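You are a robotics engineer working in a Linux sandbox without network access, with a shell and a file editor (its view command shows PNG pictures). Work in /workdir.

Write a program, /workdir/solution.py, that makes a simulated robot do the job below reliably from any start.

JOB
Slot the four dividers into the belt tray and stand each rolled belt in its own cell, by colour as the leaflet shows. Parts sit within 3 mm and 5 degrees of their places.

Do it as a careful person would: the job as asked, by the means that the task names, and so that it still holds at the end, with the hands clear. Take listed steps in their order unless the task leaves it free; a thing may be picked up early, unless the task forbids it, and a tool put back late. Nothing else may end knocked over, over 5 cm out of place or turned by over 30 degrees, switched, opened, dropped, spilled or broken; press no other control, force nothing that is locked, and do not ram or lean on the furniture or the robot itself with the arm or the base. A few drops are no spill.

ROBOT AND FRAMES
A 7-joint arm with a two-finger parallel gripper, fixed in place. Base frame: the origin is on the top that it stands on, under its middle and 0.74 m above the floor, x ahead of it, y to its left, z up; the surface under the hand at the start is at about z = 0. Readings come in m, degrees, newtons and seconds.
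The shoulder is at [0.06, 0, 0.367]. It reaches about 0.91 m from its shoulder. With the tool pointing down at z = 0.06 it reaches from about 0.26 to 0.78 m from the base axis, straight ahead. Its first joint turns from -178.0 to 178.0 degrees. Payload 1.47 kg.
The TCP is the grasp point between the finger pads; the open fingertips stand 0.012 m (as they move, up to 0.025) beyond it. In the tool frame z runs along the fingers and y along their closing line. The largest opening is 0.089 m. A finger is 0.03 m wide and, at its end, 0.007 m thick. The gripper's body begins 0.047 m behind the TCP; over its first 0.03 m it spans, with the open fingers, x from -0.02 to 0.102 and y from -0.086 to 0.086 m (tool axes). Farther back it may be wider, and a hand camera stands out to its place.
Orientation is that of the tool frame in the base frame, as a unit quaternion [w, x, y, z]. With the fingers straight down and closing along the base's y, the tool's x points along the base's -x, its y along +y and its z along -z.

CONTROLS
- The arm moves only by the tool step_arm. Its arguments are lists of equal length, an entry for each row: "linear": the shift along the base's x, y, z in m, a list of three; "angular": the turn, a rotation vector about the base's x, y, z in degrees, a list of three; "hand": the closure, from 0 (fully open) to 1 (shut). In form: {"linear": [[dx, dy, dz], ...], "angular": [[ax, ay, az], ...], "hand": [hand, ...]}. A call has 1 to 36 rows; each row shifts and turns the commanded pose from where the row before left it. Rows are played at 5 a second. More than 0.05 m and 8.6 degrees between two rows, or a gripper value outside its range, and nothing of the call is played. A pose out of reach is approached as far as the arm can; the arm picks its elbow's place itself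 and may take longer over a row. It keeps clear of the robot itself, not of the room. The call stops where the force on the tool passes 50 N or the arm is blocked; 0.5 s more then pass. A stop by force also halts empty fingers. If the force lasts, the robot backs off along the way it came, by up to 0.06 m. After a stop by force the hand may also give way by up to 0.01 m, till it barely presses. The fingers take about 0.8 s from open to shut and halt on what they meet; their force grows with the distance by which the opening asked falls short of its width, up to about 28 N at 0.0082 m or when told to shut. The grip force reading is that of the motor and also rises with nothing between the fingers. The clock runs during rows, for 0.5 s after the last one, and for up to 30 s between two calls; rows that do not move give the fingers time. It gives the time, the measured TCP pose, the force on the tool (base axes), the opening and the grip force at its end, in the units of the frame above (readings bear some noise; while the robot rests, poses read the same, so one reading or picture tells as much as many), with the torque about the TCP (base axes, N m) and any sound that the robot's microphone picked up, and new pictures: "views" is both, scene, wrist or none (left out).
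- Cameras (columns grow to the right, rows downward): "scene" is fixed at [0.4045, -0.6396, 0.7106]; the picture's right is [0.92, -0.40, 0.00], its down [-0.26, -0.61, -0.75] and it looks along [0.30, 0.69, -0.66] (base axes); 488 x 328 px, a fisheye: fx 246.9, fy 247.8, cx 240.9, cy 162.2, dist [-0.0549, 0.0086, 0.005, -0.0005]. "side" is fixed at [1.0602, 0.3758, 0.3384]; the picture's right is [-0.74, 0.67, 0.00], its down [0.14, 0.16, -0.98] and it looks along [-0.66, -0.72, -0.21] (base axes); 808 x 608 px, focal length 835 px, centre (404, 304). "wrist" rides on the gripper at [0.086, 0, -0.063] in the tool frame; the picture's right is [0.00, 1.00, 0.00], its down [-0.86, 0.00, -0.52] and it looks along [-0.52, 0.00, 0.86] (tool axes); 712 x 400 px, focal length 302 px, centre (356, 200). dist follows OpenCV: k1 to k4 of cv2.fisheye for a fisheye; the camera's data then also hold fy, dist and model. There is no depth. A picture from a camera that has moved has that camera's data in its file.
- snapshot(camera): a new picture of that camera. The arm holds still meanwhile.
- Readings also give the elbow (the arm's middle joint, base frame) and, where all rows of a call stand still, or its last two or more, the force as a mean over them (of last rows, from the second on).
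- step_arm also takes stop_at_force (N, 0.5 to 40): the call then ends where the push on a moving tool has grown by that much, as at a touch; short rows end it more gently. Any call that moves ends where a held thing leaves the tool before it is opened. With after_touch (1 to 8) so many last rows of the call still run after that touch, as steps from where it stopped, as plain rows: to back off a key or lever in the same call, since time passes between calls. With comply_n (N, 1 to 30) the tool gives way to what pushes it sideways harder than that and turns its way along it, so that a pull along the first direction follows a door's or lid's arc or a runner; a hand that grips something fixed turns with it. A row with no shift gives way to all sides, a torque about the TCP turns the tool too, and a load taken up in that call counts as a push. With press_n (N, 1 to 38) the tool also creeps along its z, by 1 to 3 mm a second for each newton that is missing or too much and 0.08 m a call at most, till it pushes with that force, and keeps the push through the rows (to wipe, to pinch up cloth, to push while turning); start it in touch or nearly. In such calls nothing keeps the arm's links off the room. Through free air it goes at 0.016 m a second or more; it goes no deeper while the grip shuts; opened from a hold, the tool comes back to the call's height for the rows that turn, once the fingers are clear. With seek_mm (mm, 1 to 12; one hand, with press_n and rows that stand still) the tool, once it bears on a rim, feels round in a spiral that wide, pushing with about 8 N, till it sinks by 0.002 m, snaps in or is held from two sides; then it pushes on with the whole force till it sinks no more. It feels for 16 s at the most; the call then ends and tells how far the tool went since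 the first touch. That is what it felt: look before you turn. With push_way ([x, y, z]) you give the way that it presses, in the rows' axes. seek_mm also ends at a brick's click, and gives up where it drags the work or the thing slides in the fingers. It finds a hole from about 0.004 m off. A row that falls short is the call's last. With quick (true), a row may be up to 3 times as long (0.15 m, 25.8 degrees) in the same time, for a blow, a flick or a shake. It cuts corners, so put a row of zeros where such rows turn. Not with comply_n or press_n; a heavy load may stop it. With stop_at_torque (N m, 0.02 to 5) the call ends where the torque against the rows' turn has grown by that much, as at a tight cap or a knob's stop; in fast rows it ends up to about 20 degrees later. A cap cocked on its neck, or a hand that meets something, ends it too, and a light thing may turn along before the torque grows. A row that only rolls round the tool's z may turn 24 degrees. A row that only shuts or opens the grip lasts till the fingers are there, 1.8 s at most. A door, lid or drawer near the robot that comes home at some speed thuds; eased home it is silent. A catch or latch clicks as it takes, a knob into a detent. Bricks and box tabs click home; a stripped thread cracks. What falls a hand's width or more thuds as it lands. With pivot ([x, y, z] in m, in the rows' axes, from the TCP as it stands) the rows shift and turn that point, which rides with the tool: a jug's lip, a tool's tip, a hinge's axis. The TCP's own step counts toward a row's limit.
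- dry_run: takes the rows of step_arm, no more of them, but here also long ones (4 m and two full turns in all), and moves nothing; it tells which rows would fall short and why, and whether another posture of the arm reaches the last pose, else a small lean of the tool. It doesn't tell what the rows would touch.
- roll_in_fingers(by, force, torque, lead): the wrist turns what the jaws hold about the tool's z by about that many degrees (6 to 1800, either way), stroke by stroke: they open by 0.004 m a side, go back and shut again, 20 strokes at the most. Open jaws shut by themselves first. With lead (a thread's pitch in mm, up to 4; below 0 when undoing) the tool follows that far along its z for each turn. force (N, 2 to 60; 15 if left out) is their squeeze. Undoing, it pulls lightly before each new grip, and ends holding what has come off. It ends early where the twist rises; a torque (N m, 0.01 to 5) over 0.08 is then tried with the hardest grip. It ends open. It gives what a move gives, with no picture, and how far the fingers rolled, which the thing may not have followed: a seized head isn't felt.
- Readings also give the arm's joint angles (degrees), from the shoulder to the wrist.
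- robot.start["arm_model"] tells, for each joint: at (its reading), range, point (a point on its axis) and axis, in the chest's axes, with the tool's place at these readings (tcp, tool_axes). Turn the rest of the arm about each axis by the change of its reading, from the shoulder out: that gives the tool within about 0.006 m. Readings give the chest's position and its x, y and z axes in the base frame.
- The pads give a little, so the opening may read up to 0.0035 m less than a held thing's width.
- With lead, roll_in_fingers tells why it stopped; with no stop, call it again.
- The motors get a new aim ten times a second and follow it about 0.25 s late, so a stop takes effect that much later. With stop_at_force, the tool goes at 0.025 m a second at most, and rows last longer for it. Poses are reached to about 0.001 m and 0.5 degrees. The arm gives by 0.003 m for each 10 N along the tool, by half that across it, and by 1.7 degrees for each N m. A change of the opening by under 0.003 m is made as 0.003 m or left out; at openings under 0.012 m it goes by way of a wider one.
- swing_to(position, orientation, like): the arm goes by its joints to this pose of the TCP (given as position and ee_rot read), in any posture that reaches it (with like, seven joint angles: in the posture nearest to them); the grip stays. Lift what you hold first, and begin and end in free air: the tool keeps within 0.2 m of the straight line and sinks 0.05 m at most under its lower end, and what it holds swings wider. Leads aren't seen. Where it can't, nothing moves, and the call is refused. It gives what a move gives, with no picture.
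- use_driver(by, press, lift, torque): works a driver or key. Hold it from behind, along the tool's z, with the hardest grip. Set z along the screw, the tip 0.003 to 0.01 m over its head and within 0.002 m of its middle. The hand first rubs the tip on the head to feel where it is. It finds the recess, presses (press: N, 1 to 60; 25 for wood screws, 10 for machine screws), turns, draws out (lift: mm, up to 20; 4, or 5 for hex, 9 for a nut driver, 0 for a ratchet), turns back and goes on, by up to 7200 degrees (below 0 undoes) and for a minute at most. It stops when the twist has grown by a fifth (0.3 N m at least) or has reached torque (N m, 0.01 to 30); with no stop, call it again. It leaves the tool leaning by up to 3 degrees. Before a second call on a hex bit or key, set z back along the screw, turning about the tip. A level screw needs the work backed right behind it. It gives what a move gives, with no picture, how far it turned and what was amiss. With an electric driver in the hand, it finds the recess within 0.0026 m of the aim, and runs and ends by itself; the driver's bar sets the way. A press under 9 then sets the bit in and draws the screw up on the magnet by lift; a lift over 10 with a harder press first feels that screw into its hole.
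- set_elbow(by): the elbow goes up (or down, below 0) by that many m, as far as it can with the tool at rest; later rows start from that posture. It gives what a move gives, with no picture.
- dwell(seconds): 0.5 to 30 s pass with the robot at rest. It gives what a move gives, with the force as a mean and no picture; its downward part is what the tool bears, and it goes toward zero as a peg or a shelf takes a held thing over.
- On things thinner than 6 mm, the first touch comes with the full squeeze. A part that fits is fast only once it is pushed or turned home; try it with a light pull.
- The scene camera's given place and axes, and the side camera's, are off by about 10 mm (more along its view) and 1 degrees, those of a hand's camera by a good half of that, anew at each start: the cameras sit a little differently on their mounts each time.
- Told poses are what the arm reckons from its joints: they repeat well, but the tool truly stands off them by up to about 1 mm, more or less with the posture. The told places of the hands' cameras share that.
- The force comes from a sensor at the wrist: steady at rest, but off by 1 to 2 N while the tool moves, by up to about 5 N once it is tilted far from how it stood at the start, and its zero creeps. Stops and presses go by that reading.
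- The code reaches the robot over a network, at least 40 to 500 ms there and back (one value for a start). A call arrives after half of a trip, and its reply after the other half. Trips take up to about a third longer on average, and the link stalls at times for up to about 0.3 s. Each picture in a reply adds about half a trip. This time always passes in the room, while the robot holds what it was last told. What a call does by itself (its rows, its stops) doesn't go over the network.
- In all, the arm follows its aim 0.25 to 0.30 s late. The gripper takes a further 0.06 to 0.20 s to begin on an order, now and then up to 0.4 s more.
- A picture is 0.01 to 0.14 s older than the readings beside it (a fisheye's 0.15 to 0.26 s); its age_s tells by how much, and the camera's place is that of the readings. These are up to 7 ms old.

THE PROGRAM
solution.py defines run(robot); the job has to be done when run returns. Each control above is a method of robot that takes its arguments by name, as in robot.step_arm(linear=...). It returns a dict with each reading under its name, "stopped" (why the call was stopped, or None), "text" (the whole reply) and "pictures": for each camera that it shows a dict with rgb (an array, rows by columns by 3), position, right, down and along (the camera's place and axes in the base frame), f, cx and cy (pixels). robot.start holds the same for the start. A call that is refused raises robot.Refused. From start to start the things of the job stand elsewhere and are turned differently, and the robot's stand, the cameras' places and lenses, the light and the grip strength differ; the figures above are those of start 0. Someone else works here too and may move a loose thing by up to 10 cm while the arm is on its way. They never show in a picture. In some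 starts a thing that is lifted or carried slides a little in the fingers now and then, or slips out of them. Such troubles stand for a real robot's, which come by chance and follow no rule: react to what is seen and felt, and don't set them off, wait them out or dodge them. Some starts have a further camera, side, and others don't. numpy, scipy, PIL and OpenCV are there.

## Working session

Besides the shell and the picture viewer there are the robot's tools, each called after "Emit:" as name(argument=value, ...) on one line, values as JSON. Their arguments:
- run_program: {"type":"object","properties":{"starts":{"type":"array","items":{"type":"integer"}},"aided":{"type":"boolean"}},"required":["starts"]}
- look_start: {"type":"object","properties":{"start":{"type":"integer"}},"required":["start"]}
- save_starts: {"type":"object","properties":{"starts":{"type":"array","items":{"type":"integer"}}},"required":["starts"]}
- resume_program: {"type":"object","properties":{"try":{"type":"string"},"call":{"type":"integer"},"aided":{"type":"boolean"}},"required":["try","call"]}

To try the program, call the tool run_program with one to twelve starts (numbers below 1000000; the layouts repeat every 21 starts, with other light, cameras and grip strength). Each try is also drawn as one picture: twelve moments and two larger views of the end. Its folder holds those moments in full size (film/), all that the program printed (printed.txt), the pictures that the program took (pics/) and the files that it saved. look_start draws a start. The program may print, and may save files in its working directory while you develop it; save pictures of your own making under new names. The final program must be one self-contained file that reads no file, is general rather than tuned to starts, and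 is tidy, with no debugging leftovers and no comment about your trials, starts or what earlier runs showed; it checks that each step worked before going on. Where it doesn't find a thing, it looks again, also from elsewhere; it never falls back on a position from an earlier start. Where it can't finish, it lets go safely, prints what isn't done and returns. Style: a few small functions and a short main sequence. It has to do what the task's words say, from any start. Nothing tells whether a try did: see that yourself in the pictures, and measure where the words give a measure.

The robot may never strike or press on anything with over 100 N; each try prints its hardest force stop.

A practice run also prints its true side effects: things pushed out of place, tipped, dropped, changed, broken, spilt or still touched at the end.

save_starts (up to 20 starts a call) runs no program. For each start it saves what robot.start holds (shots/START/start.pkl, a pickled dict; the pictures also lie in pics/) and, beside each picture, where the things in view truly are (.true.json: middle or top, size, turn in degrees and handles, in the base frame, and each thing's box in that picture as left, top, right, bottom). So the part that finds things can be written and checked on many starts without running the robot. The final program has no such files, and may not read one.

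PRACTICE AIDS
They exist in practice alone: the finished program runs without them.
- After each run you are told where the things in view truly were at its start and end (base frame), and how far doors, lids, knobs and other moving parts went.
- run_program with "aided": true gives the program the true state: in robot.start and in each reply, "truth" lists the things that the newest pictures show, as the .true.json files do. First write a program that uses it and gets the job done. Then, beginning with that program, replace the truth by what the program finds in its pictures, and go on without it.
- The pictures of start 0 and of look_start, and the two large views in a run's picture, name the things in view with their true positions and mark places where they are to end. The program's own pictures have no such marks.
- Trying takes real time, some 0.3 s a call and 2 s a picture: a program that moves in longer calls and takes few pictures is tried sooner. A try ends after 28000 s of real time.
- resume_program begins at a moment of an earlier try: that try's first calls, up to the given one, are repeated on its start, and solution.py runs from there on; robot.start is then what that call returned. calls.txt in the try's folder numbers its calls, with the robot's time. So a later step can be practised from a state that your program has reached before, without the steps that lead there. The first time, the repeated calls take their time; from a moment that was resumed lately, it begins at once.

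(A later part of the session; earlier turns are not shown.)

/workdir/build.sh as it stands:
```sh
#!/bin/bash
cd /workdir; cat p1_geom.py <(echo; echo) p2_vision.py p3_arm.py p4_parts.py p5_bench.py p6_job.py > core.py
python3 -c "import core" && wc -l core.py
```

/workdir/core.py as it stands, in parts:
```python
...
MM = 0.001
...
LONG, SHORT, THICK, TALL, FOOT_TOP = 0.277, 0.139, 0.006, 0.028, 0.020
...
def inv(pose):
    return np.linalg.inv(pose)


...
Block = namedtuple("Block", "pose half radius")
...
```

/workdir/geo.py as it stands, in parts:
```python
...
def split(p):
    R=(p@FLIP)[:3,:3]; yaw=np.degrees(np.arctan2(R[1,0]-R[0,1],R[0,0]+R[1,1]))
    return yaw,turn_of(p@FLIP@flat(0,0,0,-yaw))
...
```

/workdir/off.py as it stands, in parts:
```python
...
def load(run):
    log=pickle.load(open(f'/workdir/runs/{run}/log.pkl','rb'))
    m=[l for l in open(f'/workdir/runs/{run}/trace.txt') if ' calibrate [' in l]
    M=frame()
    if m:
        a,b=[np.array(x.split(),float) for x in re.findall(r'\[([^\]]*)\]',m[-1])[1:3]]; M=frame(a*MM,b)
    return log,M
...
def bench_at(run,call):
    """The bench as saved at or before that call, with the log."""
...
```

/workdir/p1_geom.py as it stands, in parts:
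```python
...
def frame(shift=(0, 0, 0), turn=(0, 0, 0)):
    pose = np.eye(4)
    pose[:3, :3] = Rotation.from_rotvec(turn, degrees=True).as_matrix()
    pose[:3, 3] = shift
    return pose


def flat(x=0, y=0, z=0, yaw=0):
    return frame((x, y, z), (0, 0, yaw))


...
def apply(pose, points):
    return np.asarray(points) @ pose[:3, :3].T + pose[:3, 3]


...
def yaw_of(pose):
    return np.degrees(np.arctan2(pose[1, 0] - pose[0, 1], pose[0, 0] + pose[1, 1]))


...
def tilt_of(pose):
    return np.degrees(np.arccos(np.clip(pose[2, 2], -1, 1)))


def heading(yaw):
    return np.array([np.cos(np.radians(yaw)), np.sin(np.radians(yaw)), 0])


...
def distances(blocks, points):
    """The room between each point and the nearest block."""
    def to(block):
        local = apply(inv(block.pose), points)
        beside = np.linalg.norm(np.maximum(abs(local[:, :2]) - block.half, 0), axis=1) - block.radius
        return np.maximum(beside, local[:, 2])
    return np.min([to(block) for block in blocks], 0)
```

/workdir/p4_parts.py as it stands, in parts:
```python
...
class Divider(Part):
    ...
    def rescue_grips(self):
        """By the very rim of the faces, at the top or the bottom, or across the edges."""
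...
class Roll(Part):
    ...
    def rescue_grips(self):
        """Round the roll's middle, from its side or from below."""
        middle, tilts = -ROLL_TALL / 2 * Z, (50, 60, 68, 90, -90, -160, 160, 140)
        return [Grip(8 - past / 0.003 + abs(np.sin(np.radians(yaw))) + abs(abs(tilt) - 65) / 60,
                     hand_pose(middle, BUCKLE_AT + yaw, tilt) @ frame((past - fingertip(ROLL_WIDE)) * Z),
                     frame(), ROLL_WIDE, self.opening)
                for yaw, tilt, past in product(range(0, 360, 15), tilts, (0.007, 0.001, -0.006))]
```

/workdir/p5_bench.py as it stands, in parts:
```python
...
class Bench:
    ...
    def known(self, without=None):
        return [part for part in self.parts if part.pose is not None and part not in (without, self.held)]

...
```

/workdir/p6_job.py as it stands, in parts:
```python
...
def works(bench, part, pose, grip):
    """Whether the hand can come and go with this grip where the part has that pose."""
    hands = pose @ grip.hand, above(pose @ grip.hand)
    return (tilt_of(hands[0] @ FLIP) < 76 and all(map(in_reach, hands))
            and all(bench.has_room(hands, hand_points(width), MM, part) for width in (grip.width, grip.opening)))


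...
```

```bash
cd /workdir && cat > t43.py <<'E'
from off import *
b=bench_at('020_start399',52); p=b.part('long'); b.feet[:2]=[Block(b.tray@flat(x,.14,FOOT_TOP),(0.01,0.011),0) for x in (-.102,.102)]
for q in b.known(): print(q.name, (apply(inv(b.tray),q.pose[:3,3])*1000).round())
p.pose=b.tray@flat(0,(92+14)*MM,0.014)@frame(turn=-90*X)
body=apply(p.pose,p.body()); print(apply(inv(b.tray),body).min(0),apply(inv(b.tray),body).max(0))
grips=[g for g in p.rescue_grips() if tilt_of(g.lean)<1]
blocks=b.blocks(p)
for far,yaw in product(np.arange(0.02,0.11,0.02),yaw_of(b.tray)+np.arange(0,360,90)):
    way=heading(yaw)
    print(round(far,2),round(yaw-yaw_of(b.tray)),np.sum(distances(blocks,body+far*way+0.003*Z)<=0),sum(works(b,p,frame(far*way)@p.pose,g) for g in grips))
E
OMP_NUM_THREADS=1 python t43.py
```

```text
long divider [ 19. 111.  14.]
left short divider [-190.   90.   39.]
middle short divider [-240.   90.   39.]
right short divider [-290.   90.   39.]
purple belt [205.  36.  46.]
brown belt [-292.  -74.   46.]
red belt [179. 132.  46.]
yellow belt [240. -54.  46.]
white belt [282. 141.  46.]
green belt [314.  47.  46.]
blue belt [-196.  -85.   46.]
[-0.14  0.08  0.01] [0.14 0.11 0.02]
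0.02 0 0 0
0.02 90 0 20
0.02 180 0 0
0.02 270 47 0
0.04 0 2 0
0.04 90 8 20
0.04 180 0 0
0.04 270 51 0
0.06 0 2 0
0.06 90 4 20
0.06 180 0 0
0.06 270 51 0
0.08 0 2 0
0.08 90 30 0
0.08 180 0 8
0.08 270 51 0
0.1 0 2 4
0.1 90 60 0
0.1 180 6 4
0.1 270 51 0
```

```bash
cd /workdir && ./build.sh && cat extra.txt exp_feet.py && head -5 solution.py
```

```text
1511 core.py
exp_feet.py
def _f(v,b,*a): b.feet[:2]=[C.Block(b.tray@C.flat(x,.14,C.FOOT_TOP),(0.01,0.011),0) for x in (-.102,.102)]
hook(C.Bench,'take_stock',_f)
class Stop(BaseException): pass
def _s(v,b,parts): raise Stop()
hook(C,'inspect',_s)
import sys; sys.path.insert(0,'/workdir')
from devrun import run
```

Emit:
resume_program(try="019_start399", call=40, aided=true)

```text
start 399: the program ran to its end; ended at 405 s after 150 calls; force stops 0; side effects: none; picture: runs/022_start399/film.png
truly, at the start (base frame, m): long divider middle [0.42, -0.395, 0.025], turned 180.0 degrees; short divider middle [0.61, -0.345, 0.025], turned -90.0 degrees; short divider middle [0.66, -0.345, 0.025], turned -90.0 degrees; short divider middle [0.71, -0.345, 0.025], turned -90.0 degrees; purple belt roll middle [0.215, -0.288, 0.029], turned 120.0 degrees; brown belt roll middle [0.715, -0.181, 0.029], turned 24.0 degrees; red belt roll middle [0.238, -0.387, 0.029], turned -169.0 degrees; yellow belt roll middle [0.181, -0.198, 0.029], turned 97.0 degrees; blue belt roll middle [0.611, -0.168, 0.029], turned -173.0 degrees; green belt roll middle [0.105, -0.299, 0.029], turned 130.0 degrees; white belt roll middle [0.135, -0.398, 0.029], turned -110.0 degrees; belt tray middle [0.42, -0.255, 0.028], turned 180.0 degrees; belt board middle [0.42, -0.29, 0.01], turned 180.0 degrees
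truly, at the end (base frame, m): long divider middle [0.42, -0.255, 0.031], turned 0.0 degrees; short divider middle [0.61, -0.345, 0.025], turned -90.0 degrees; short divider middle [0.66, -0.345, 0.025], turned -90.0 degrees; short divider middle [0.71, -0.345, 0.025], turned -90.0 degrees; purple belt roll middle [0.215, -0.288, 0.029], turned 120.0 degrees; brown belt roll middle [0.715, -0.181, 0.029], turned 24.0 degrees; red belt roll middle [0.238, -0.387, 0.029], turned -169.0 degrees; yellow belt roll middle [0.181, -0.198, 0.029], turned 97.0 degrees; blue belt roll middle [0.611, -0.168, 0.029], turned -173.0 degrees; green belt roll middle [0.105, -0.299, 0.029], turned 130.0 degrees; white belt roll middle [0.135, -0.398, 0.029], turned -110.0 degrees; belt tray middle [0.421, -0.255, 0.028], turned -180.0 degrees; belt board middle [0.42, -0.29, 0.01], turned 180.0 degrees; leaflet middle [0.42, -0.535, 0.133], turned 180.0 degrees
Going on, as the fingers didn't get round the long divider.
Going on, as the fingers didn't get round the long divider.
Going on, as the long divider isn't in its place yet.
dev stop Stop
```

```bash
cd /workdir && grep -v "sight\|settle" runs/022_start399/trace.txt | cut -c1-170 | tail -42; : > extra.txt; cp core.py solution.py; cp core.py core_023.py
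```

```text
 97   329s   measure long divider [-197.4 -165.1 28.0 y0.2 t0.0] q0.87
 97   329s   plans 4 (0.0 w6 [6.5 -0.0 11.0 y180.0 t15.0] l0 -> [-0.0 0.0 45.0 y0.0 t0.0])
102   338s   hover d [ 0.33 -0.11  0.  ] [0.   0.   0.09] q0.88
104   342s     play True 6 dz -0.4 [-0.2, 0.0, 0.2] [-0.01, -0.01, 0.0] 
106   344s   picked w 0.0061 [-0.1, -0.4, 0.0] [136.3, -39.5, -149.1, 117.8, -48.1, 18.4, 23.4]
111   350s   in_hand d [-0.23 -0.29 -0.2 ] [ 0.   -0.01  0.01] q0.86
111   350s   tray True [419.5 -256.2 -0.1 y180.0 t0.0] q0.88
115   357s     play False 3 dz 2.6 [-0.4, 0.0, 0.2] [-0.02, 0.07, -0.02] stopped in row 8: the force on the tool changed by
120   362s   in_hand d [-0.02 -0.08 -0.14] [ 0.   -0.02 -0.05] q0.86
120   362s   tray True [419.6 -256.4 -0.0 y180.0 t0.0] q0.89
125   370s     play True 3 dz 0.1 [-2.0, 0.3, 0.5] [-0.01, -0.1, 0.02] 
126   372s     play False 8 dz 13.9 [-1.0, 0.0, -0.1] [0.02, -0.05, 0.05] stopped in row 10: the force on the tool changed b
131   378s   in_hand d [ 0.32 -0.03  2.17] [0.   3.87 0.02] q0.81
131   378s   tray True [420.2 -256.3 -0.1 y180.0 t0.0] q0.86
136   386s     play True 3 dz 0.5 [-0.6, 0.1, 0.2] [-0.01, -0.08, -0.07] 
137   389s     play False 8 dz 3.8 [-0.7, 0.3, 1.0] [-0.02, 0.05, -0.08] stopped in row 14: the force on the tool changed b
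140   393s   tray True [420.2 -256.2 0.2 y-179.9 t0.0] q0.89
140   393s   measure long divider [0.9 -0.1 44.8 y0.1 t0.0] q0.90
150   405s   tray True [420.6 -256.3 0.4 y-180.0 t0.0] q0.81
150   405s   inspect long divider [ 0.25 -0.03  0.67] [-0.    0.33  0.04] ok
Traceback (most recent call last):
  File "/workdir/devrun.py", line 32, in run
    try: C.run(r)
         ~~~~~^^^
  File "/workdir/core.py", line 1508, in run
    elif not all(fill(bench, bench.parts[:count]) for count in (1, 4, len(bench.parts))):
             ~~~^^^^^^^^^^^^^^^^^^^^^^^^^^^^^^^^^^^^^^^^^^^^^^^^^^^^^^^^^^^^^^^^^^^^^^^^
  File "/workdir/core.py", line 1508, in <genexpr>
    elif not all(fill(bench, bench.parts[:count]) for count in (1, 4, len(bench.parts))):
                 ~~~~^^^^^^^^^^^^^^^^^^^^^^^^^^^^
  File "/workdir/core.py", line 1492, in fill
    if persist(inspect, bench, parts, tries=3) and all(map(bench.is_home, parts)):
       ~~~~~~~^^^^^^^^^^^^^^^^^^^^^^^^^^^^^^^^
  File "/workdir/core.py", line 1479, in persist
    step(*arguments)
    ~~~~^^^^^^^^^^^^
  File "/workdir/devrun.py", line 25, in g
    if after: after(v,*a,**k)
              ~~~~~^^^^^^^^^^
  File "<string>", line 4, in _s
devrun.Stop
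150   405s cpu 89
```

Emit:
run_program(starts=[504,505,506,507,508,509,510,511,512,513,514,515])

```text
start 504: the program ran to its end; ended at 869 s after 473 calls; force stops 0; side effects: none; picture: runs/023_start504/film.png
truly, at the start (base frame, m): long divider middle [0.42, -0.395, 0.025], turned 180.0 degrees; short divider middle [0.61, -0.345, 0.025], turned -90.0 degrees; short divider middle [0.66, -0.345, 0.025], turned -90.0 degrees; short divider middle [0.71, -0.345, 0.025], turned -90.0 degrees; purple belt roll middle [0.215, -0.288, 0.029], turned 120.0 degrees; brown belt roll middle [0.715, -0.181, 0.029], turned 24.0 degrees; red belt roll middle [0.238, -0.387, 0.029], turned -169.0 degrees; yellow belt roll middle [0.181, -0.198, 0.029], turned 97.0 degrees; blue belt roll middle [0.611, -0.168, 0.029], turned -173.0 degrees; green belt roll middle [0.105, -0.299, 0.029], turned 130.0 degrees; white belt roll middle [0.135, -0.398, 0.029], turned -110.0 degrees; belt tray middle [0.42, -0.255, 0.028], turned 180.0 degrees; belt board middle [0.42, -0.29, 0.01], turned 180.0 degrees; leaflet middle [0.42, -0.535, 0.133], turned 180.0 degrees
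truly, at the end (base frame, m): long divider middle [0.42, -0.256, 0.031], turned -180.0 degrees; short divider middle [0.489, -0.255, 0.031], turned 90.0 degrees; short divider middle [0.42, -0.255, 0.031], turned -90.0 degrees; short divider middle [0.351, -0.256, 0.031], turned -90.0 degrees; purple belt roll middle [0.523, -0.288, 0.035], turned 117.0 degrees; brown belt roll middle [0.455, -0.288, 0.035], turned 118.0 degrees; red belt roll middle [0.386, -0.289, 0.035], turned 119.0 degrees; yellow belt roll middle [0.316, -0.289, 0.035], turned 121.0 degrees; blue belt roll middle [0.522, -0.219, 0.035], turned 116.0 degrees; green belt roll middle [0.453, -0.219, 0.035], turned 117.0 degrees; white belt roll middle [0.385, -0.219, 0.035], turned 119.0 degrees; belt tray middle [0.419, -0.255, 0.028], turned -180.0 degrees; belt board middle [0.42, -0.29, 0.01], turned 180.0 degrees; leaflet middle [0.42, -0.535, 0.133], turned 180.0 degrees
Going on, as the purple belt slipped out.
Going on, as the fingers missed the yellow belt.
Going on, as the fingers missed the yellow belt.
Going on, as the fingers missed the blue belt.
Going on, as the purple belt slipped out.

start 505: the program ran to its end; ended at 657 s after 401 calls; force stops 0; side effects: none; picture: runs/023_start505/film.png
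truly, at the start (base frame, m): long divider middle [0.395, 0.37, 0.025], turned -90.0 degrees; short divider middle [0.345, 0.56, 0.025], turned 0.0 degrees; short divider middle [0.345, 0.61, 0.025], turned 0.0 degrees; short divider middle [0.345, 0.66, 0.025], turned 0.0 degrees; purple belt roll middle [0.282, 0.159, 0.029], turned 121.0 degrees; brown belt roll middle [0.208, 0.654, 0.029], turned -125.0 degrees; red belt roll middle [0.373, 0.155, 0.029], turned 177.0 degrees; yellow belt roll middle [0.198, 0.131, 0.029], turned -173.0 degrees; blue belt roll middle [0.171, 0.569, 0.029], turned -2.0 degrees; green belt roll middle [0.267, 0.07, 0.029], turned -173.0 degrees; white belt roll middle [0.378, 0.085, 0.029], turned -168.0 degrees; leaflet middle [0.535, 0.37, 0.133], turned -90.0 degrees
truly, at the end (base frame, m): long divider middle [0.255, 0.37, 0.031], turned -90.0 degrees; short divider middle [0.255, 0.439, 0.031], turned 0.0 degrees; short divider middle [0.255, 0.371, 0.031], turned 0.0 degrees; short divider middle [0.255, 0.302, 0.031], turned 0.0 degrees; purple belt roll middle [0.288, 0.474, 0.035], turned -151.0 degrees; brown belt roll middle [0.287, 0.405, 0.035], turned -150.0 degrees; red belt roll middle [0.288, 0.336, 0.035], turned -154.0 degrees; yellow belt roll middle [0.288, 0.267, 0.035], turned -151.0 degrees; blue belt roll middle [0.219, 0.473, 0.035], turned -151.0 degrees; green belt roll middle [0.219, 0.404, 0.035], turned -151.0 degrees; white belt roll middle [0.219, 0.336, 0.035], turned -151.0 degrees; belt tray middle [0.255, 0.37, 0.028], turned -90.0 degrees; belt board middle [0.29, 0.37, 0.01], turned -90.0 degrees; leaflet middle [0.535, 0.37, 0.133], turned -90.0 degrees
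Going on, as the long divider doesn't go in.
Going on, as the red belt isn't in its place yet.

start 506: the program ran to its end; ended at 806 s after 456 calls; force stops 0; side effects: none; picture: runs/023_start506/film.png
truly, at the start (base frame, m): long divider middle [0.42, -0.395, 0.025], turned 180.0 degrees; short divider middle [0.61, -0.345, 0.025], turned -90.0 degrees; short divider middle [0.66, -0.345, 0.025], turned -90.0 degrees; short divider middle [0.71, -0.345, 0.025], turned -90.0 degrees; purple belt roll middle [0.215, -0.288, 0.029], turned 120.0 degrees; brown belt roll middle [0.721, -0.132, 0.025], turned -77.0 degrees; red belt roll middle [0.22, -0.378, 0.029], turned 114.0 degrees; yellow belt roll middle [0.181, -0.198, 0.029], turned 97.0 degrees; blue belt roll middle [0.619, -0.203, 0.029], turned 132.0 degrees; green belt roll middle [0.103, -0.248, 0.029], turned 97.0 degrees; white belt roll middle [0.147, -0.367, 0.029], turned -103.0 degrees; leaflet middle [0.471, -0.536, 0.133], turned -180.0 degrees; belt board middle [0.42, -0.29, 0.01], turned 180.0 degrees; belt tray middle [0.42, -0.255, 0.028], turned 180.0 degrees
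truly, at the end (base frame, m): long divider middle [0.42, -0.255, 0.031], turned 180.0 degrees; short divider middle [0.489, -0.256, 0.031], turned 90.0 degrees; short divider middle [0.421, -0.255, 0.031], turned -90.0 degrees; short divider middle [0.351, -0.255, 0.031], turned -90.0 degrees; purple belt roll middle [0.524, -0.288, 0.035], turned 119.0 degrees; brown belt roll middle [0.454, -0.288, 0.035], turned 118.0 degrees; red belt roll middle [0.386, -0.287, 0.035], turned 117.0 degrees; yellow belt roll middle [0.317, -0.288, 0.035], turned 117.0 degrees; blue belt roll middle [0.524, -0.22, 0.035], turned 118.0 degrees; green belt roll middle [0.455, -0.219, 0.035], turned 117.0 degrees; white belt roll middle [0.387, -0.219, 0.035], turned 118.0 degrees; belt tray middle [0.42, -0.255, 0.028], turned 180.0 degrees; belt board middle [0.42, -0.29, 0.01], turned 180.0 degrees; leaflet middle [0.471, -0.536, 0.133], turned -180.0 degrees
Going on, as the left short divider doesn't go in.
Going on, as the brown belt has moved.
Going on, as the blue belt slipped out.

start 507: the program ran to its end; ended at 893 s after 406 calls; force stops 0; side effects: none; picture: runs/023_start507/film.png
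truly, at the start (base frame, m): long divider middle [0.576, 0.018, 0.025], turned -135.0 degrees; short divider middle [0.675, 0.188, 0.025], turned -45.0 degrees; short divider middle [0.711, 0.223, 0.025], turned -45.0 degrees; short divider middle [0.746, 0.258, 0.025], turned -45.0 degrees; purple belt roll middle [0.356, -0.052, 0.029], turned 165.0 degrees; brown belt roll middle [0.601, 0.409, 0.026], turned -124.0 degrees; red belt roll middle [0.423, -0.112, 0.029], turned 159.0 degrees; yellow belt roll middle [0.268, -0.012, 0.029], turned 142.0 degrees; blue belt roll middle [0.581, 0.295, 0.029], turned 177.0 degrees; green belt roll middle [0.295, -0.112, 0.029], turned -175.0 degrees; white belt roll middle [0.366, -0.208, 0.029], turned -92.0 degrees; leaflet middle [0.675, -0.081, 0.133], turned -135.0 degrees; belt tray middle [0.477, 0.117, 0.028], turned -135.0 degrees; belt board middle [0.502, 0.092, 0.01], turned -135.0 degrees
truly, at the end (base frame, m): long divider middle [0.478, 0.117, 0.031], turned -135.0 degrees; short divider middle [0.526, 0.166, 0.031], turned 135.0 degrees; short divider middle [0.478, 0.117, 0.031], turned 135.0 degrees; short divider middle [0.429, 0.067, 0.031], turned -45.0 degrees; purple belt roll middle [0.573, 0.166, 0.035], turned 166.0 degrees; brown belt roll middle [0.526, 0.117, 0.035], turned 165.0 degrees; red belt roll middle [0.477, 0.068, 0.035], turned 166.0 degrees; yellow belt roll middle [0.429, 0.02, 0.035], turned 163.0 degrees; blue belt roll middle [0.526, 0.215, 0.035], turned 165.0 degrees; green belt roll middle [0.477, 0.167, 0.035], turned 164.0 degrees; white belt roll middle [0.427, 0.118, 0.035], turned 162.0 degrees; belt tray middle [0.478, 0.117, 0.028], turned -135.0 degrees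; belt board middle [0.502, 0.092, 0.01], turned -135.0 degrees; leaflet middle [0.675, -0.081, 0.133], turned -135.0 degrees
Going on, as the brown belt slipped out.
Going on, as the brown belt isn't in its place yet.
Going on, as the brown belt isn't in its place yet.

start 508: the program ran to its end; ended at 665 s after 342 calls; force stops 0; side effects: none; picture: runs/023_start508/film.png
truly, at the start (base frame, m): long divider middle [0.395, 0.42, 0.025], turned -90.0 degrees; short divider middle [0.345, 0.61, 0.025], turned 0.0 degrees; short divider middle [0.345, 0.66, 0.025], turned 0.0 degrees; short divider middle [0.345, 0.71, 0.025], turned 0.0 degrees; purple belt roll middle [0.306, 0.216, 0.029], turned 132.0 degrees; brown belt roll middle [0.2, 0.729, 0.029], turned -179.0 degrees; red belt roll middle [0.39, 0.237, 0.029], turned 97.0 degrees; yellow belt roll middle [0.198, 0.181, 0.029], turned -173.0 degrees; blue belt roll middle [0.136, 0.616, 0.026], turned 28.0 degrees; green belt roll middle [0.288, 0.129, 0.029], turned -130.0 degrees; white belt roll middle [0.378, 0.135, 0.029], turned -168.0 degrees; belt tray middle [0.255, 0.42, 0.028], turned -90.0 degrees; belt board middle [0.29, 0.42, 0.01], turned -90.0 degrees; leaflet middle [0.543, 0.416, 0.133], turned -92.0 degrees
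truly, at the end (base frame, m): long divider middle [0.255, 0.42, 0.031], turned -90.0 degrees; short divider middle [0.256, 0.489, 0.031], turned 0.0 degrees; short divider middle [0.255, 0.421, 0.031], turned 0.0 degrees; short divider middle [0.255, 0.351, 0.031], turned 0.0 degrees; purple belt roll middle [0.288, 0.524, 0.035], turned -151.0 degrees; brown belt roll middle [0.287, 0.455, 0.035], turned -153.0 degrees; red belt roll middle [0.288, 0.385, 0.035], turned -154.0 degrees; yellow belt roll middle [0.288, 0.317, 0.035], turned -152.0 degrees; blue belt roll middle [0.218, 0.523, 0.035], turned -151.0 degrees; green belt roll middle [0.22, 0.455, 0.035], turned -152.0 degrees; white belt roll middle [0.218, 0.386, 0.035], turned -151.0 degrees; belt tray middle [0.255, 0.42, 0.028], turned -90.0 degrees; belt board middle [0.29, 0.42, 0.01], turned -90.0 degrees; leaflet middle [0.543, 0.416, 0.133], turned -92.0 degrees
Going on, as the brown belt isn't in its place yet.

start 509: the program ran to its end; ended at 739 s after 453 calls; force stops 0; side effects: none; picture: runs/023_start509/film.png
truly, at the start (base frame, m): long divider middle [0.395, 0.42, 0.025], turned -90.0 degrees; short divider middle [0.345, 0.61, 0.025], turned 0.0 degrees; short divider middle [0.345, 0.66, 0.025], turned 0.0 degrees; short divider middle [0.345, 0.71, 0.025], turned 0.0 degrees; purple belt roll middle [0.282, 0.2, 0.029], turned 32.0 degrees; brown belt roll middle [0.196, 0.713, 0.029], turned -22.0 degrees; red belt roll middle [0.396, 0.211, 0.029], turned 92.0 degrees; yellow belt roll middle [0.198, 0.181, 0.029], turned -173.0 degrees; blue belt roll middle [0.154, 0.628, 0.029], turned 98.0 degrees; green belt roll middle [0.275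, 0.114, 0.029], turned 52.0 degrees; white belt roll middle [0.368, 0.11, 0.029], turned -104.0 degrees; leaflet middle [0.539, 0.414, 0.133], turned -89.0 degrees; belt tray middle [0.255, 0.42, 0.028], turned -90.0 degrees; belt board middle [0.29, 0.42, 0.01], turned -90.0 degrees
truly, at the end (base frame, m): long divider middle [0.255, 0.42, 0.031], turned -90.0 degrees; short divider middle [0.255, 0.489, 0.031], turned 0.0 degrees; short divider middle [0.255, 0.42, 0.031], turned -180.0 degrees; short divider middle [0.255, 0.351, 0.031], turned 0.0 degrees; purple belt roll middle [0.287, 0.523, 0.035], turned -151.0 degrees; brown belt roll middle [0.289, 0.454, 0.035], turned -150.0 degrees; red belt roll middle [0.289, 0.386, 0.035], turned -150.0 degrees; yellow belt roll middle [0.287, 0.316, 0.035], turned -153.0 degrees; blue belt roll middle [0.218, 0.524, 0.035], turned -153.0 degrees; green belt roll middle [0.219, 0.455, 0.035], turned -151.0 degrees; white belt roll middle [0.218, 0.385, 0.035], turned -151.0 degrees; belt tray middle [0.255, 0.42, 0.028], turned -90.0 degrees; belt board middle [0.29, 0.42, 0.01], turned -90.0 degrees; leaflet middle [0.539, 0.414, 0.133], turned -89.0 degrees
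Going on, as the middle short divider slipped out.
Going on, as the purple belt has moved.
Going on, as the yellow belt isn't in its place yet.
Going on, as the fingers missed the green belt.
Going on, as the blue belt slipped out.
Going on, as the blue belt isn't in its place yet.

start 510: the program ran to its end; ended at 537 s after 321 calls; force stops 0; side effects: none; picture: runs/023_start510/film.png
truly, at the start (base frame, m): long divider middle [0.395, 0.37, 0.025], turned -90.0 degrees; short divider middle [0.345, 0.56, 0.025], turned 0.0 degrees; short divider middle [0.345, 0.61, 0.025], turned 0.0 degrees; short divider middle [0.345, 0.66, 0.025], turned 0.0 degrees; purple belt roll middle [0.288, 0.165, 0.029], turned -150.0 degrees; brown belt roll middle [0.208, 0.654, 0.029], turned -125.0 degrees; red belt roll middle [0.379, 0.151, 0.029], turned 11.0 degrees; yellow belt roll middle [0.198, 0.131, 0.029], turned -173.0 degrees; blue belt roll middle [0.203, 0.569, 0.029], turned -138.0 degrees; green belt roll middle [0.288, 0.079, 0.029], turned -130.0 degrees; white belt roll middle [0.378, 0.059, 0.029], turned 89.0 degrees; belt tray middle [0.255, 0.37, 0.028], turned -90.0 degrees; belt board middle [0.29, 0.37, 0.01], turned -90.0 degrees; leaflet middle [0.535, 0.37, 0.133], turned -90.0 degrees
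truly, at the end (base frame, m): long divider middle [0.256, 0.371, 0.031], turned -90.0 degrees; short divider middle [0.256, 0.44, 0.031], turned 0.0 degrees; short divider middle [0.256, 0.371, 0.031], turned 0.0 degrees; short divider middle [0.256, 0.302, 0.031], turned 0.0 degrees; purple belt roll middle [0.288, 0.475, 0.035], turned -151.0 degrees; brown belt roll middle [0.288, 0.406, 0.035], turned -151.0 degrees; red belt roll middle [0.288, 0.337, 0.035], turned -151.0 degrees; yellow belt roll middle [0.289, 0.269, 0.035], turned -150.0 degrees; blue belt roll middle [0.219, 0.474, 0.035], turned -150.0 degrees; green belt roll middle [0.219, 0.406, 0.035], turned -154.0 degrees; white belt roll middle [0.219, 0.337, 0.035], turned -153.0 degrees; belt tray middle [0.255, 0.371, 0.028], turned -90.0 degrees; belt board middle [0.29, 0.37, 0.01], turned -90.0 degrees; leaflet middle [0.535, 0.37, 0.133], turned -90.0 degrees

start 511: the program ran to its end; ended at 706 s after 374 calls; force stops 0; side effects: none; picture: runs/023_start511/film.png
truly, at the start (base frame, m): long divider middle [0.395, 0.32, 0.025], turned -90.0 degrees; short divider middle [0.345, 0.51, 0.025], turned 0.0 degrees; short divider middle [0.345, 0.56, 0.025], turned 0.0 degrees; short divider middle [0.345, 0.61, 0.025], turned 0.0 degrees; purple belt roll middle [0.288, 0.115, 0.029], turned -150.0 degrees; brown belt roll middle [0.184, 0.623, 0.029], turned 148.0 degrees; red belt roll middle [0.378, 0.12, 0.029], turned -156.0 degrees; yellow belt roll middle [0.198, 0.081, 0.029], turned -173.0 degrees; blue belt roll middle [0.169, 0.516, 0.029], turned 31.0 degrees; green belt roll middle [0.277, 0.03, 0.029], turned -76.0 degrees; white belt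 roll middle [0.378, 0.035, 0.029], turned -168.0 degrees; belt tray middle [0.255, 0.32, 0.028], turned -90.0 degrees; belt board middle [0.29, 0.32, 0.01], turned -90.0 degrees
truly, at the end (base frame, m): long divider middle [0.255, 0.32, 0.031], turned -90.0 degrees; short divider middle [0.255, 0.389, 0.031], turned 0.0 degrees; short divider middle [0.255, 0.32, 0.031], turned 0.0 degrees; short divider middle [0.255, 0.25, 0.031], turned 0.0 degrees; purple belt roll middle [0.287, 0.423, 0.035], turned -149.0 degrees; brown belt roll middle [0.287, 0.355, 0.035], turned -151.0 degrees; red belt roll middle [0.287, 0.286, 0.035], turned -150.0 degrees; yellow belt roll middle [0.287, 0.217, 0.035], turned -152.0 degrees; blue belt roll middle [0.217, 0.423, 0.035], turned -148.0 degrees; green belt roll middle [0.218, 0.354, 0.035], turned -153.0 degrees; white belt roll middle [0.219, 0.286, 0.035], turned -150.0 degrees; belt tray middle [0.255, 0.32, 0.028], turned -90.0 degrees; belt board middle [0.29, 0.32, 0.01], turned -90.0 degrees; leaflet middle [0.535, 0.32, 0.133], turned -90.0 degrees
Going on, as the purple belt has moved.
Going on, as the green belt slipped out.
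Going on, as the green belt isn't in its place yet.

start 512: the program ran to its end; ended at 785 s after 442 calls; force stops 0; side effects: none; picture: runs/023_start512/film.png
truly, at the start (base frame, m): long divider middle [0.395, 0.42, 0.025], turned -90.0 degrees; short divider middle [0.345, 0.61, 0.025], turned 0.0 degrees; short divider middle [0.345, 0.66, 0.025], turned 0.0 degrees; short divider middle [0.345, 0.71, 0.025], turned 0.0 degrees; purple belt roll middle [0.288, 0.215, 0.029], turned -150.0 degrees; brown belt roll middle [0.147, 0.68, 0.029], turned -93.0 degrees; red belt roll middle [0.389, 0.208, 0.029], turned -122.0 degrees; yellow belt roll middle [0.198, 0.181, 0.029], turned -173.0 degrees; blue belt roll middle [0.135, 0.607, 0.026], turned 19.0 degrees; green belt roll middle [0.225, 0.101, 0.029], turned -72.0 degrees; white belt roll middle [0.306, 0.135, 0.029], turned -20.0 degrees; leaflet middle [0.535, 0.42, 0.133], turned -90.0 degrees; belt board middle [0.29, 0.42, 0.01], turned -90.0 degrees; belt tray middle [0.255, 0.42, 0.028], turned -90.0 degrees
truly, at the end (base frame, m): long divider middle [0.255, 0.42, 0.031], turned -90.0 degrees; short divider middle [0.255, 0.489, 0.031], turned 0.0 degrees; short divider middle [0.255, 0.42, 0.031], turned 0.0 degrees; short divider middle [0.255, 0.351, 0.031], turned 0.0 degrees; purple belt roll middle [0.288, 0.524, 0.035], turned -151.0 degrees; brown belt roll middle [0.288, 0.455, 0.035], turned -151.0 degrees; red belt roll middle [0.288, 0.386, 0.035], turned -154.0 degrees; yellow belt roll middle [0.288, 0.317, 0.035], turned -151.0 degrees; blue belt roll middle [0.219, 0.524, 0.035], turned -152.0 degrees; green belt roll middle [0.22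, 0.455, 0.035], turned -151.0 degrees; white belt roll middle [0.218, 0.386, 0.035], turned -152.0 degrees; belt tray middle [0.255, 0.42, 0.028], turned -90.0 degrees; belt board middle [0.29, 0.42, 0.01], turned -90.0 degrees; leaflet middle [0.535, 0.42, 0.133], turned -90.0 degrees
Going on, as the purple belt slipped out.
Going on, as the red belt isn't in its place yet.
Going on, as the white belt slipped out.
Going on, as the white belt slipped out.

start 513: the program ran to its end; ended at 614 s after 364 calls; force stops 0; side effects: none; picture: runs/023_start513/film.png
truly, at the start (base frame, m): long divider middle [0.576, 0.018, 0.025], turned -135.0 degrees; short divider middle [0.675, 0.188, 0.025], turned -45.0 degrees; short divider middle [0.711, 0.223, 0.025], turned -45.0 degrees; short divider middle [0.746, 0.258, 0.025], turned -45.0 degrees; purple belt roll middle [0.357, -0.03, 0.029], turned 29.0 degrees; brown belt roll middle [0.638, 0.371, 0.029], turned 6.0 degrees; red belt roll middle [0.423, -0.112, 0.029], turned 159.0 degrees; yellow belt roll middle [0.268, -0.012, 0.029], turned 142.0 degrees; blue belt roll middle [0.581, 0.295, 0.029], turned 177.0 degrees; green belt roll middle [0.234, -0.09, 0.029], turned -64.0 degrees; white belt roll middle [0.363, -0.171, 0.029], turned 148.0 degrees; leaflet middle [0.675, -0.081, 0.133], turned -135.0 degrees; belt tray middle [0.477, 0.117, 0.028], turned -135.0 degrees; belt board middle [0.502, 0.092, 0.01], turned -135.0 degrees
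truly, at the end (base frame, m): long divider middle [0.478, 0.117, 0.031], turned -135.0 degrees; short divider middle [0.527, 0.165, 0.031], turned 135.0 degrees; short divider middle [0.478, 0.117, 0.031], turned 135.0 degrees; short divider middle [0.429, 0.068, 0.031], turned -45.0 degrees; purple belt roll middle [0.576, 0.167, 0.035], turned 164.0 degrees; brown belt roll middle [0.527, 0.118, 0.035], turned 164.0 degrees; red belt roll middle [0.477, 0.07, 0.035], turned 164.0 degrees; yellow belt roll middle [0.428, 0.021, 0.035], turned 164.0 degrees; blue belt roll middle [0.525, 0.216, 0.035], turned 163.0 degrees; green belt roll middle [0.476, 0.168, 0.035], turned 161.0 degrees; white belt roll middle [0.427, 0.119, 0.035], turned 164.0 degrees; belt tray middle [0.478, 0.117, 0.028], turned -135.0 degrees; belt board middle [0.502, 0.092, 0.01], turned -135.0 degrees; leaflet middle [0.675, -0.081, 0.133], turned -135.0 degrees
Going on, as the red belt slipped out.
Going on, as the green belt slipped out.

start 514: the program ran to its end; ended at 511 s after 322 calls; force stops 0; side effects: none; picture: runs/023_start514/film.png
truly, at the start (base frame, m): long divider middle [0.395, 0.42, 0.025], turned -90.0 degrees; short divider middle [0.345, 0.61, 0.025], turned 0.0 degrees; short divider middle [0.345, 0.66, 0.025], turned 0.0 degrees; short divider middle [0.345, 0.71, 0.025], turned 0.0 degrees; purple belt roll middle [0.288, 0.215, 0.029], turned -150.0 degrees; brown belt roll middle [0.208, 0.704, 0.029], turned -125.0 degrees; red belt roll middle [0.378, 0.22, 0.029], turned -156.0 degrees; yellow belt roll middle [0.198, 0.181, 0.029], turned -173.0 degrees; blue belt roll middle [0.18, 0.623, 0.029], turned 156.0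 degrees; green belt roll middle [0.302, 0.122, 0.029], turned -158.0 degrees; white belt roll middle [0.389, 0.115, 0.029], turned -113.0 degrees; belt tray middle [0.255, 0.42, 0.028], turned -90.0 degrees; belt board middle [0.29, 0.42, 0.01], turned -90.0 degrees
truly, at the end (base frame, m): long divider middle [0.255, 0.42, 0.031], turned -90.0 degrees; short divider middle [0.256, 0.49, 0.031], turned 0.0 degrees; short divider middle [0.255, 0.42, 0.031], turned 0.0 degrees; short divider middle [0.256, 0.352, 0.031], turned 0.0 degrees; purple belt roll middle [0.288, 0.524, 0.035], turned -151.0 degrees; brown belt roll middle [0.288, 0.454, 0.035], turned -151.0 degrees; red belt roll middle [0.288, 0.385, 0.035], turned -152.0 degrees; yellow belt roll middle [0.289, 0.317, 0.035], turned -152.0 degrees; blue belt roll middle [0.219, 0.523, 0.035], turned -151.0 degrees; green belt roll middle [0.218, 0.455, 0.035], turned -151.0 degrees; white belt roll middle [0.219, 0.386, 0.035], turned -151.0 degrees; belt tray middle [0.255, 0.42, 0.028], turned -90.0 degrees; belt board middle [0.29, 0.42, 0.01], turned -90.0 degrees; leaflet middle [0.543, 0.376, 0.133], turned -89.0 degrees
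Going on, as the fingers missed the brown belt.

start 515: the program ran to its end; ended at 730 s after 349 calls; force stops 0; side effects: none; picture: runs/023_start515/film.png
truly, at the start (base frame, m): long divider middle [0.42, -0.395, 0.025], turned 180.0 degrees; short divider middle [0.61, -0.345, 0.025], turned -90.0 degrees; short divider middle [0.66, -0.345, 0.025], turned -90.0 degrees; short divider middle [0.71, -0.345, 0.025], turned -90.0 degrees; purple belt roll middle [0.215, -0.288, 0.029], turned 120.0 degrees; brown belt roll middle [0.733, -0.208, 0.029], turned -66.0 degrees; red belt roll middle [0.22, -0.378, 0.029], turned 114.0 degrees; yellow belt roll middle [0.181, -0.198, 0.029], turned 97.0 degrees; blue belt roll middle [0.619, -0.203, 0.029], turned 132.0 degrees; green belt roll middle [0.129, -0.288, 0.029], turned 140.0 degrees; white belt roll middle [0.114, -0.403, 0.029], turned 123.0 degrees; belt tray middle [0.42, -0.255, 0.028], turned 180.0 degrees; belt board middle [0.42, -0.29, 0.01], turned 180.0 degrees
truly, at the end (base frame, m): long divider middle [0.42, -0.256, 0.031], turned -180.0 degrees; short divider middle [0.489, -0.256, 0.031], turned 90.0 degrees; short divider middle [0.421, -0.256, 0.031], turned -90.0 degrees; short divider middle [0.351, -0.256, 0.031], turned -90.0 degrees; purple belt roll middle [0.524, -0.288, 0.035], turned 120.0 degrees; brown belt roll middle [0.455, -0.288, 0.035], turned 119.0 degrees; red belt roll middle [0.386, -0.288, 0.035], turned 120.0 degrees; yellow belt roll middle [0.317, -0.289, 0.035], turned 119.0 degrees; blue belt roll middle [0.523, -0.219, 0.035], turned 120.0 degrees; green belt roll middle [0.454, -0.219, 0.035], turned 116.0 degrees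; white belt roll middle [0.386, -0.219, 0.035], turned 117.0 degrees; belt tray middle [0.42, -0.255, 0.028], turned -180.0 degrees; belt board middle [0.42, -0.29, 0.01], turned 180.0 degrees; leaflet middle [0.42, -0.535, 0.133], turned 180.0 degrees
Going on, as the white belt isn't in its place yet.
```

```bash
cd /workdir; ls runs/023_start507 runs/023_start507/film | head -40; cat runs/023_start507/printed.txt; cmp core.py solution.py && echo same; python - <<'E'
import json,glob
f=sorted(glob.glob('shots/0/pics/*.true.json'))[0]; d=json.load(open(f)); print(f); print(str(d)[:1500])
E
```

```text
runs/023_start507:
calls.txt
film
film.png
pics
printed.txt
solution.py

runs/023_start507/film:
00_0s.png
01_23s.png
02_91s.png
03_117s.png
04_147s.png
05_212s.png
06_266s.png
07_374s.png
08_475s.png
09_594s.png
10_811s.png
11_893s.png
Going on, as the brown belt slipped out.
Going on, as the brown belt isn't in its place yet.
Going on, as the brown belt isn't in its place yet.
same
shots/0/pics/000_scene.true.json
{'time_s': 0.0, 'things': [{'name': 'long divider', 'centre': [0.42, -0.395, 0.025], 'size': [0.277, 0.006, 0.028], 'yaw': 180.0, 'tilt': 0, 'foot_top_z': [0.011, 0.039], 'box': [163, 264, 259, 305]}, {'name': 'short divider', 'centre': [0.61, -0.345, 0.025], 'size': [0.139, 0.006, 0.028], 'yaw': -90.0, 'tilt': 0, 'foot_top_z': [0.011, 0.039], 'box': [255, 229, 279, 271]}, {'name': 'short divider', 'centre': [0.66, -0.345, 0.025], 'size': [0.139, 0.006, 0.028], 'yaw': -90.0, 'tilt': 0, 'foot_top_z': [0.011, 0.039], 'box': [268, 224, 294, 264]}, {'name': 'short divider', 'centre': [0.71, -0.345, 0.025], 'size': [0.139, 0.006, 0.028], 'yaw': -90.0, 'tilt': 0, 'foot_top_z': [0.011, 0.039], 'box': [280, 219, 308, 258]}, {'name': 'purple belt roll', 'centre': [0.215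, -0.288, 0.029], 'size': [0.051, 0.047, 0.035], 'yaw': 120.0, 'tilt': 0, 'foot_top_z': [0.011, 0.046], 'box': [129, 263, 150, 284]}, {'name': 'brown belt roll', 'centre': [0.715, -0.181, 0.029], 'size': [0.051, 0.047, 0.035], 'yaw': 24.0, 'tilt': 0, 'foot_top_z': [0.011, 0.046], 'box': [264, 193, 280, 211]}, {'name': 'red belt roll', 'centre': [0.238, -0.387, 0.029], 'size': [0.051, 0.047, 0.035], 'yaw': -169.0, 'tilt': 0, 'foot_top_z': [0.011, 0.046], 'box': [141, 289, 165, 310]}, {'name': 'yellow belt roll', 'centre': [0.181, -0.198, 0.029], 'size': [0.051, 0.047, 0.035], 'yaw': 97.0, 'tilt': 0, 'foot_top_z': [0.011, 0.046], 'box': [116, 242, 135, 262]}, {'name': 'blue belt roll', 'centre': [0.611, -0.168, 0.029], 's
```

View /workdir/runs/023_start507/film.png

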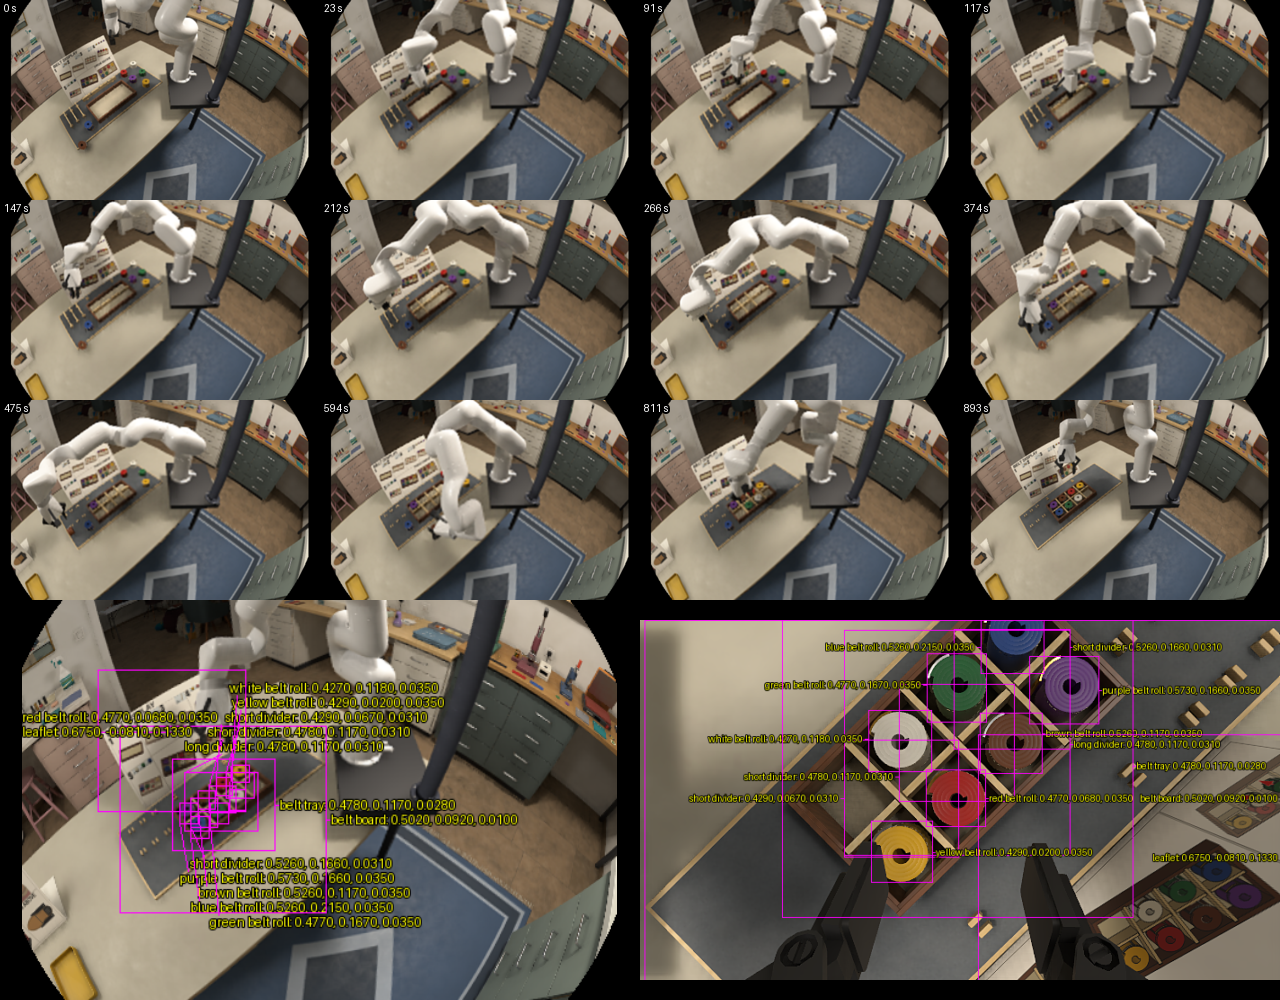

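```bash
cd /workdir && cat > judge.py <<'E'
import numpy as np
# start: tray(x,y,yaw); long, 3 shorts, purple brown red yellow blue green white  (x,y,yaw in mm/deg), typed from run 023's report
D={504:"419 -255 180|420 -256 180|489 -255 90|420 -255 -90|351 -256 -90|523 -288 117|455 -288 118|386 -289 119|316 -289 121|522 -219 116|453 -219 117|385 -219 119",
505:"255 370 -90|255 370 -90|255 439 0|255 371 0|255 302 0|288 474 -151|287 405 -150|288 336 -154|288 267 -151|219 473 -151|219 404 -151|219 336 -151",
506:"420 -255 180|420 -255 180|489 -256 90|421 -255 -90|351 -255 -90|524 -288 119|454 -288 118|386 -287 117|317 -288 117|524 -220 118|455 -219 117|387 -219 118",
507:"478 117 -135|478 117 -135|526 166 135|478 117 135|429 67 -45|573 166 166|526 117 165|477 68 166|429 20 163|526 215 165|477 167 164|427 118 162",
508:"255 420 -90|255 420 -90|256 489 0|255 421 0|255 351 0|288 524 -151|287 455 -153|288 385 -154|288 317 -152|218 523 -151|220 455 -152|218 386 -151",
509:"255 420 -90|255 420 -90|255 489 0|255 420 180|255 351 0|287 523 -151|289 454 -150|289 386 -150|287 316 -153|218 524 -153|219 455 -151|218 385 -151",
510:"255 371 -90|256 371 -90|256 440 0|256 371 0|256 302 0|288 475 -151|288 406 -151|288 337 -151|289 269 -150|219 474 -150|219 406 -154|219 337 -153",
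511:"255 320 -90|255 320 -90|255 389 0|255 320 0|255 250 0|287 423 -149|287 355 -151|287 286 -150|287 217 -152|217 423 -148|218 354 -153|219 286 -150",
512:"255 420 -90|255 420 -90|255 489 0|255 420 0|255 351 0|288 524 -151|288 455 -151|288 386 -154|288 317 -151|219 524 -152|220 455 -151|218 386 -152",
513:"478 117 -135|478 117 -135|527 165 135|478 117 135|429 68 -45|576 167 164|527 118 164|477 70 164|428 21 164|525 216 163|476 168 161|427 119 164",
514:"255 420 -90|255 420 -90|256 490 0|255 420 0|256 352 0|288 524 -151|288 454 -151|288 385 -152|289 317 -152|219 523 -151|218 455 -151|219 386 -151",
515:"420 -255 180|420 -256 180|489 -256 90|421 -256 -90|351 -256 -90|524 -288 120|455 -288 119|386 -288 120|317 -289 119|523 -219 120|454 -219 116|386 -219 117"}
R=lambda a:np.array([[np.cos(np.radians(a)),-np.sin(np.radians(a))],[np.sin(np.radians(a)),np.cos(np.radians(a))]])
seats=[(0,0,0),(-69,0,90),(0,0,90),(69,0,90)]+[(x,34.5,-61) for x in(-103.5,-34.5,34.5,103.5)]+[(x,-34.5,-61) for x in(-103.5,-34.5,34.5)]
def judge(D):
  allo=[]
  for s,t in D.items():
    v=[np.array(p.split(),float) for p in t.split('|')]; T=v[0]; dd=[];do=[];db=[];da=[]
    for i,(p,seat) in enumerate(zip(v[1:],seats)):
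        q=R(-T[2])@(p[:2]-T[:2])-seat[:2]; a=p[2]-T[2]-seat[2]
        if i<4: dd.append(np.hypot(*q)); da.append(abs((a+90)%180-90))
        else: o=q-R(p[2]-T[2])@(2.3,-0.7); allo.append(o); db.append(np.hypot(*q)); do.append(np.hypot(*o)); da.append(abs((a+180)%360-180))
    print(s,'div %.1f mm  roll axis %.1f mm  roll box-centre %.1f mm  turn %.0f'%(max(dd),max(do),max(db),max(da)))
  print('mean axis offset',np.mean(allo,0).round(2),'sd',np.std(allo,0).round(2))
judge(D)
E
python judge.py
```

```text
504 div 1.4 mm  roll axis 2.7 mm  roll box-centre 2.1 mm  turn 3
505 div 1.0 mm  roll axis 1.3 mm  roll box-centre 2.5 mm  turn 3
506 div 1.0 mm  roll axis 2.1 mm  roll box-centre 2.5 mm  turn 2
507 div 1.2 mm  roll axis 1.9 mm  roll box-centre 2.6 mm  turn 2
508 div 1.0 mm  roll axis 2.1 mm  roll box-centre 2.5 mm  turn 3
509 div 0.0 mm  roll axis 2.1 mm  roll box-centre 2.5 mm  turn 2
510 div 1.0 mm  roll axis 2.8 mm  roll box-centre 1.6 mm  turn 3
511 div 1.0 mm  roll axis 1.3 mm  roll box-centre 3.5 mm  turn 3
512 div 0.0 mm  roll axis 2.1 mm  roll box-centre 2.5 mm  turn 3
513 div 0.8 mm  roll axis 2.4 mm  roll box-centre 3.0 mm  turn 3
514 div 1.4 mm  roll axis 2.1 mm  roll box-centre 2.5 mm  turn 1
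515 div 1.4 mm  roll axis 2.1 mm  roll box-centre 1.6 mm  turn 3
mean axis offset [-0.7   0.75] sd [0.59 0.69]
```

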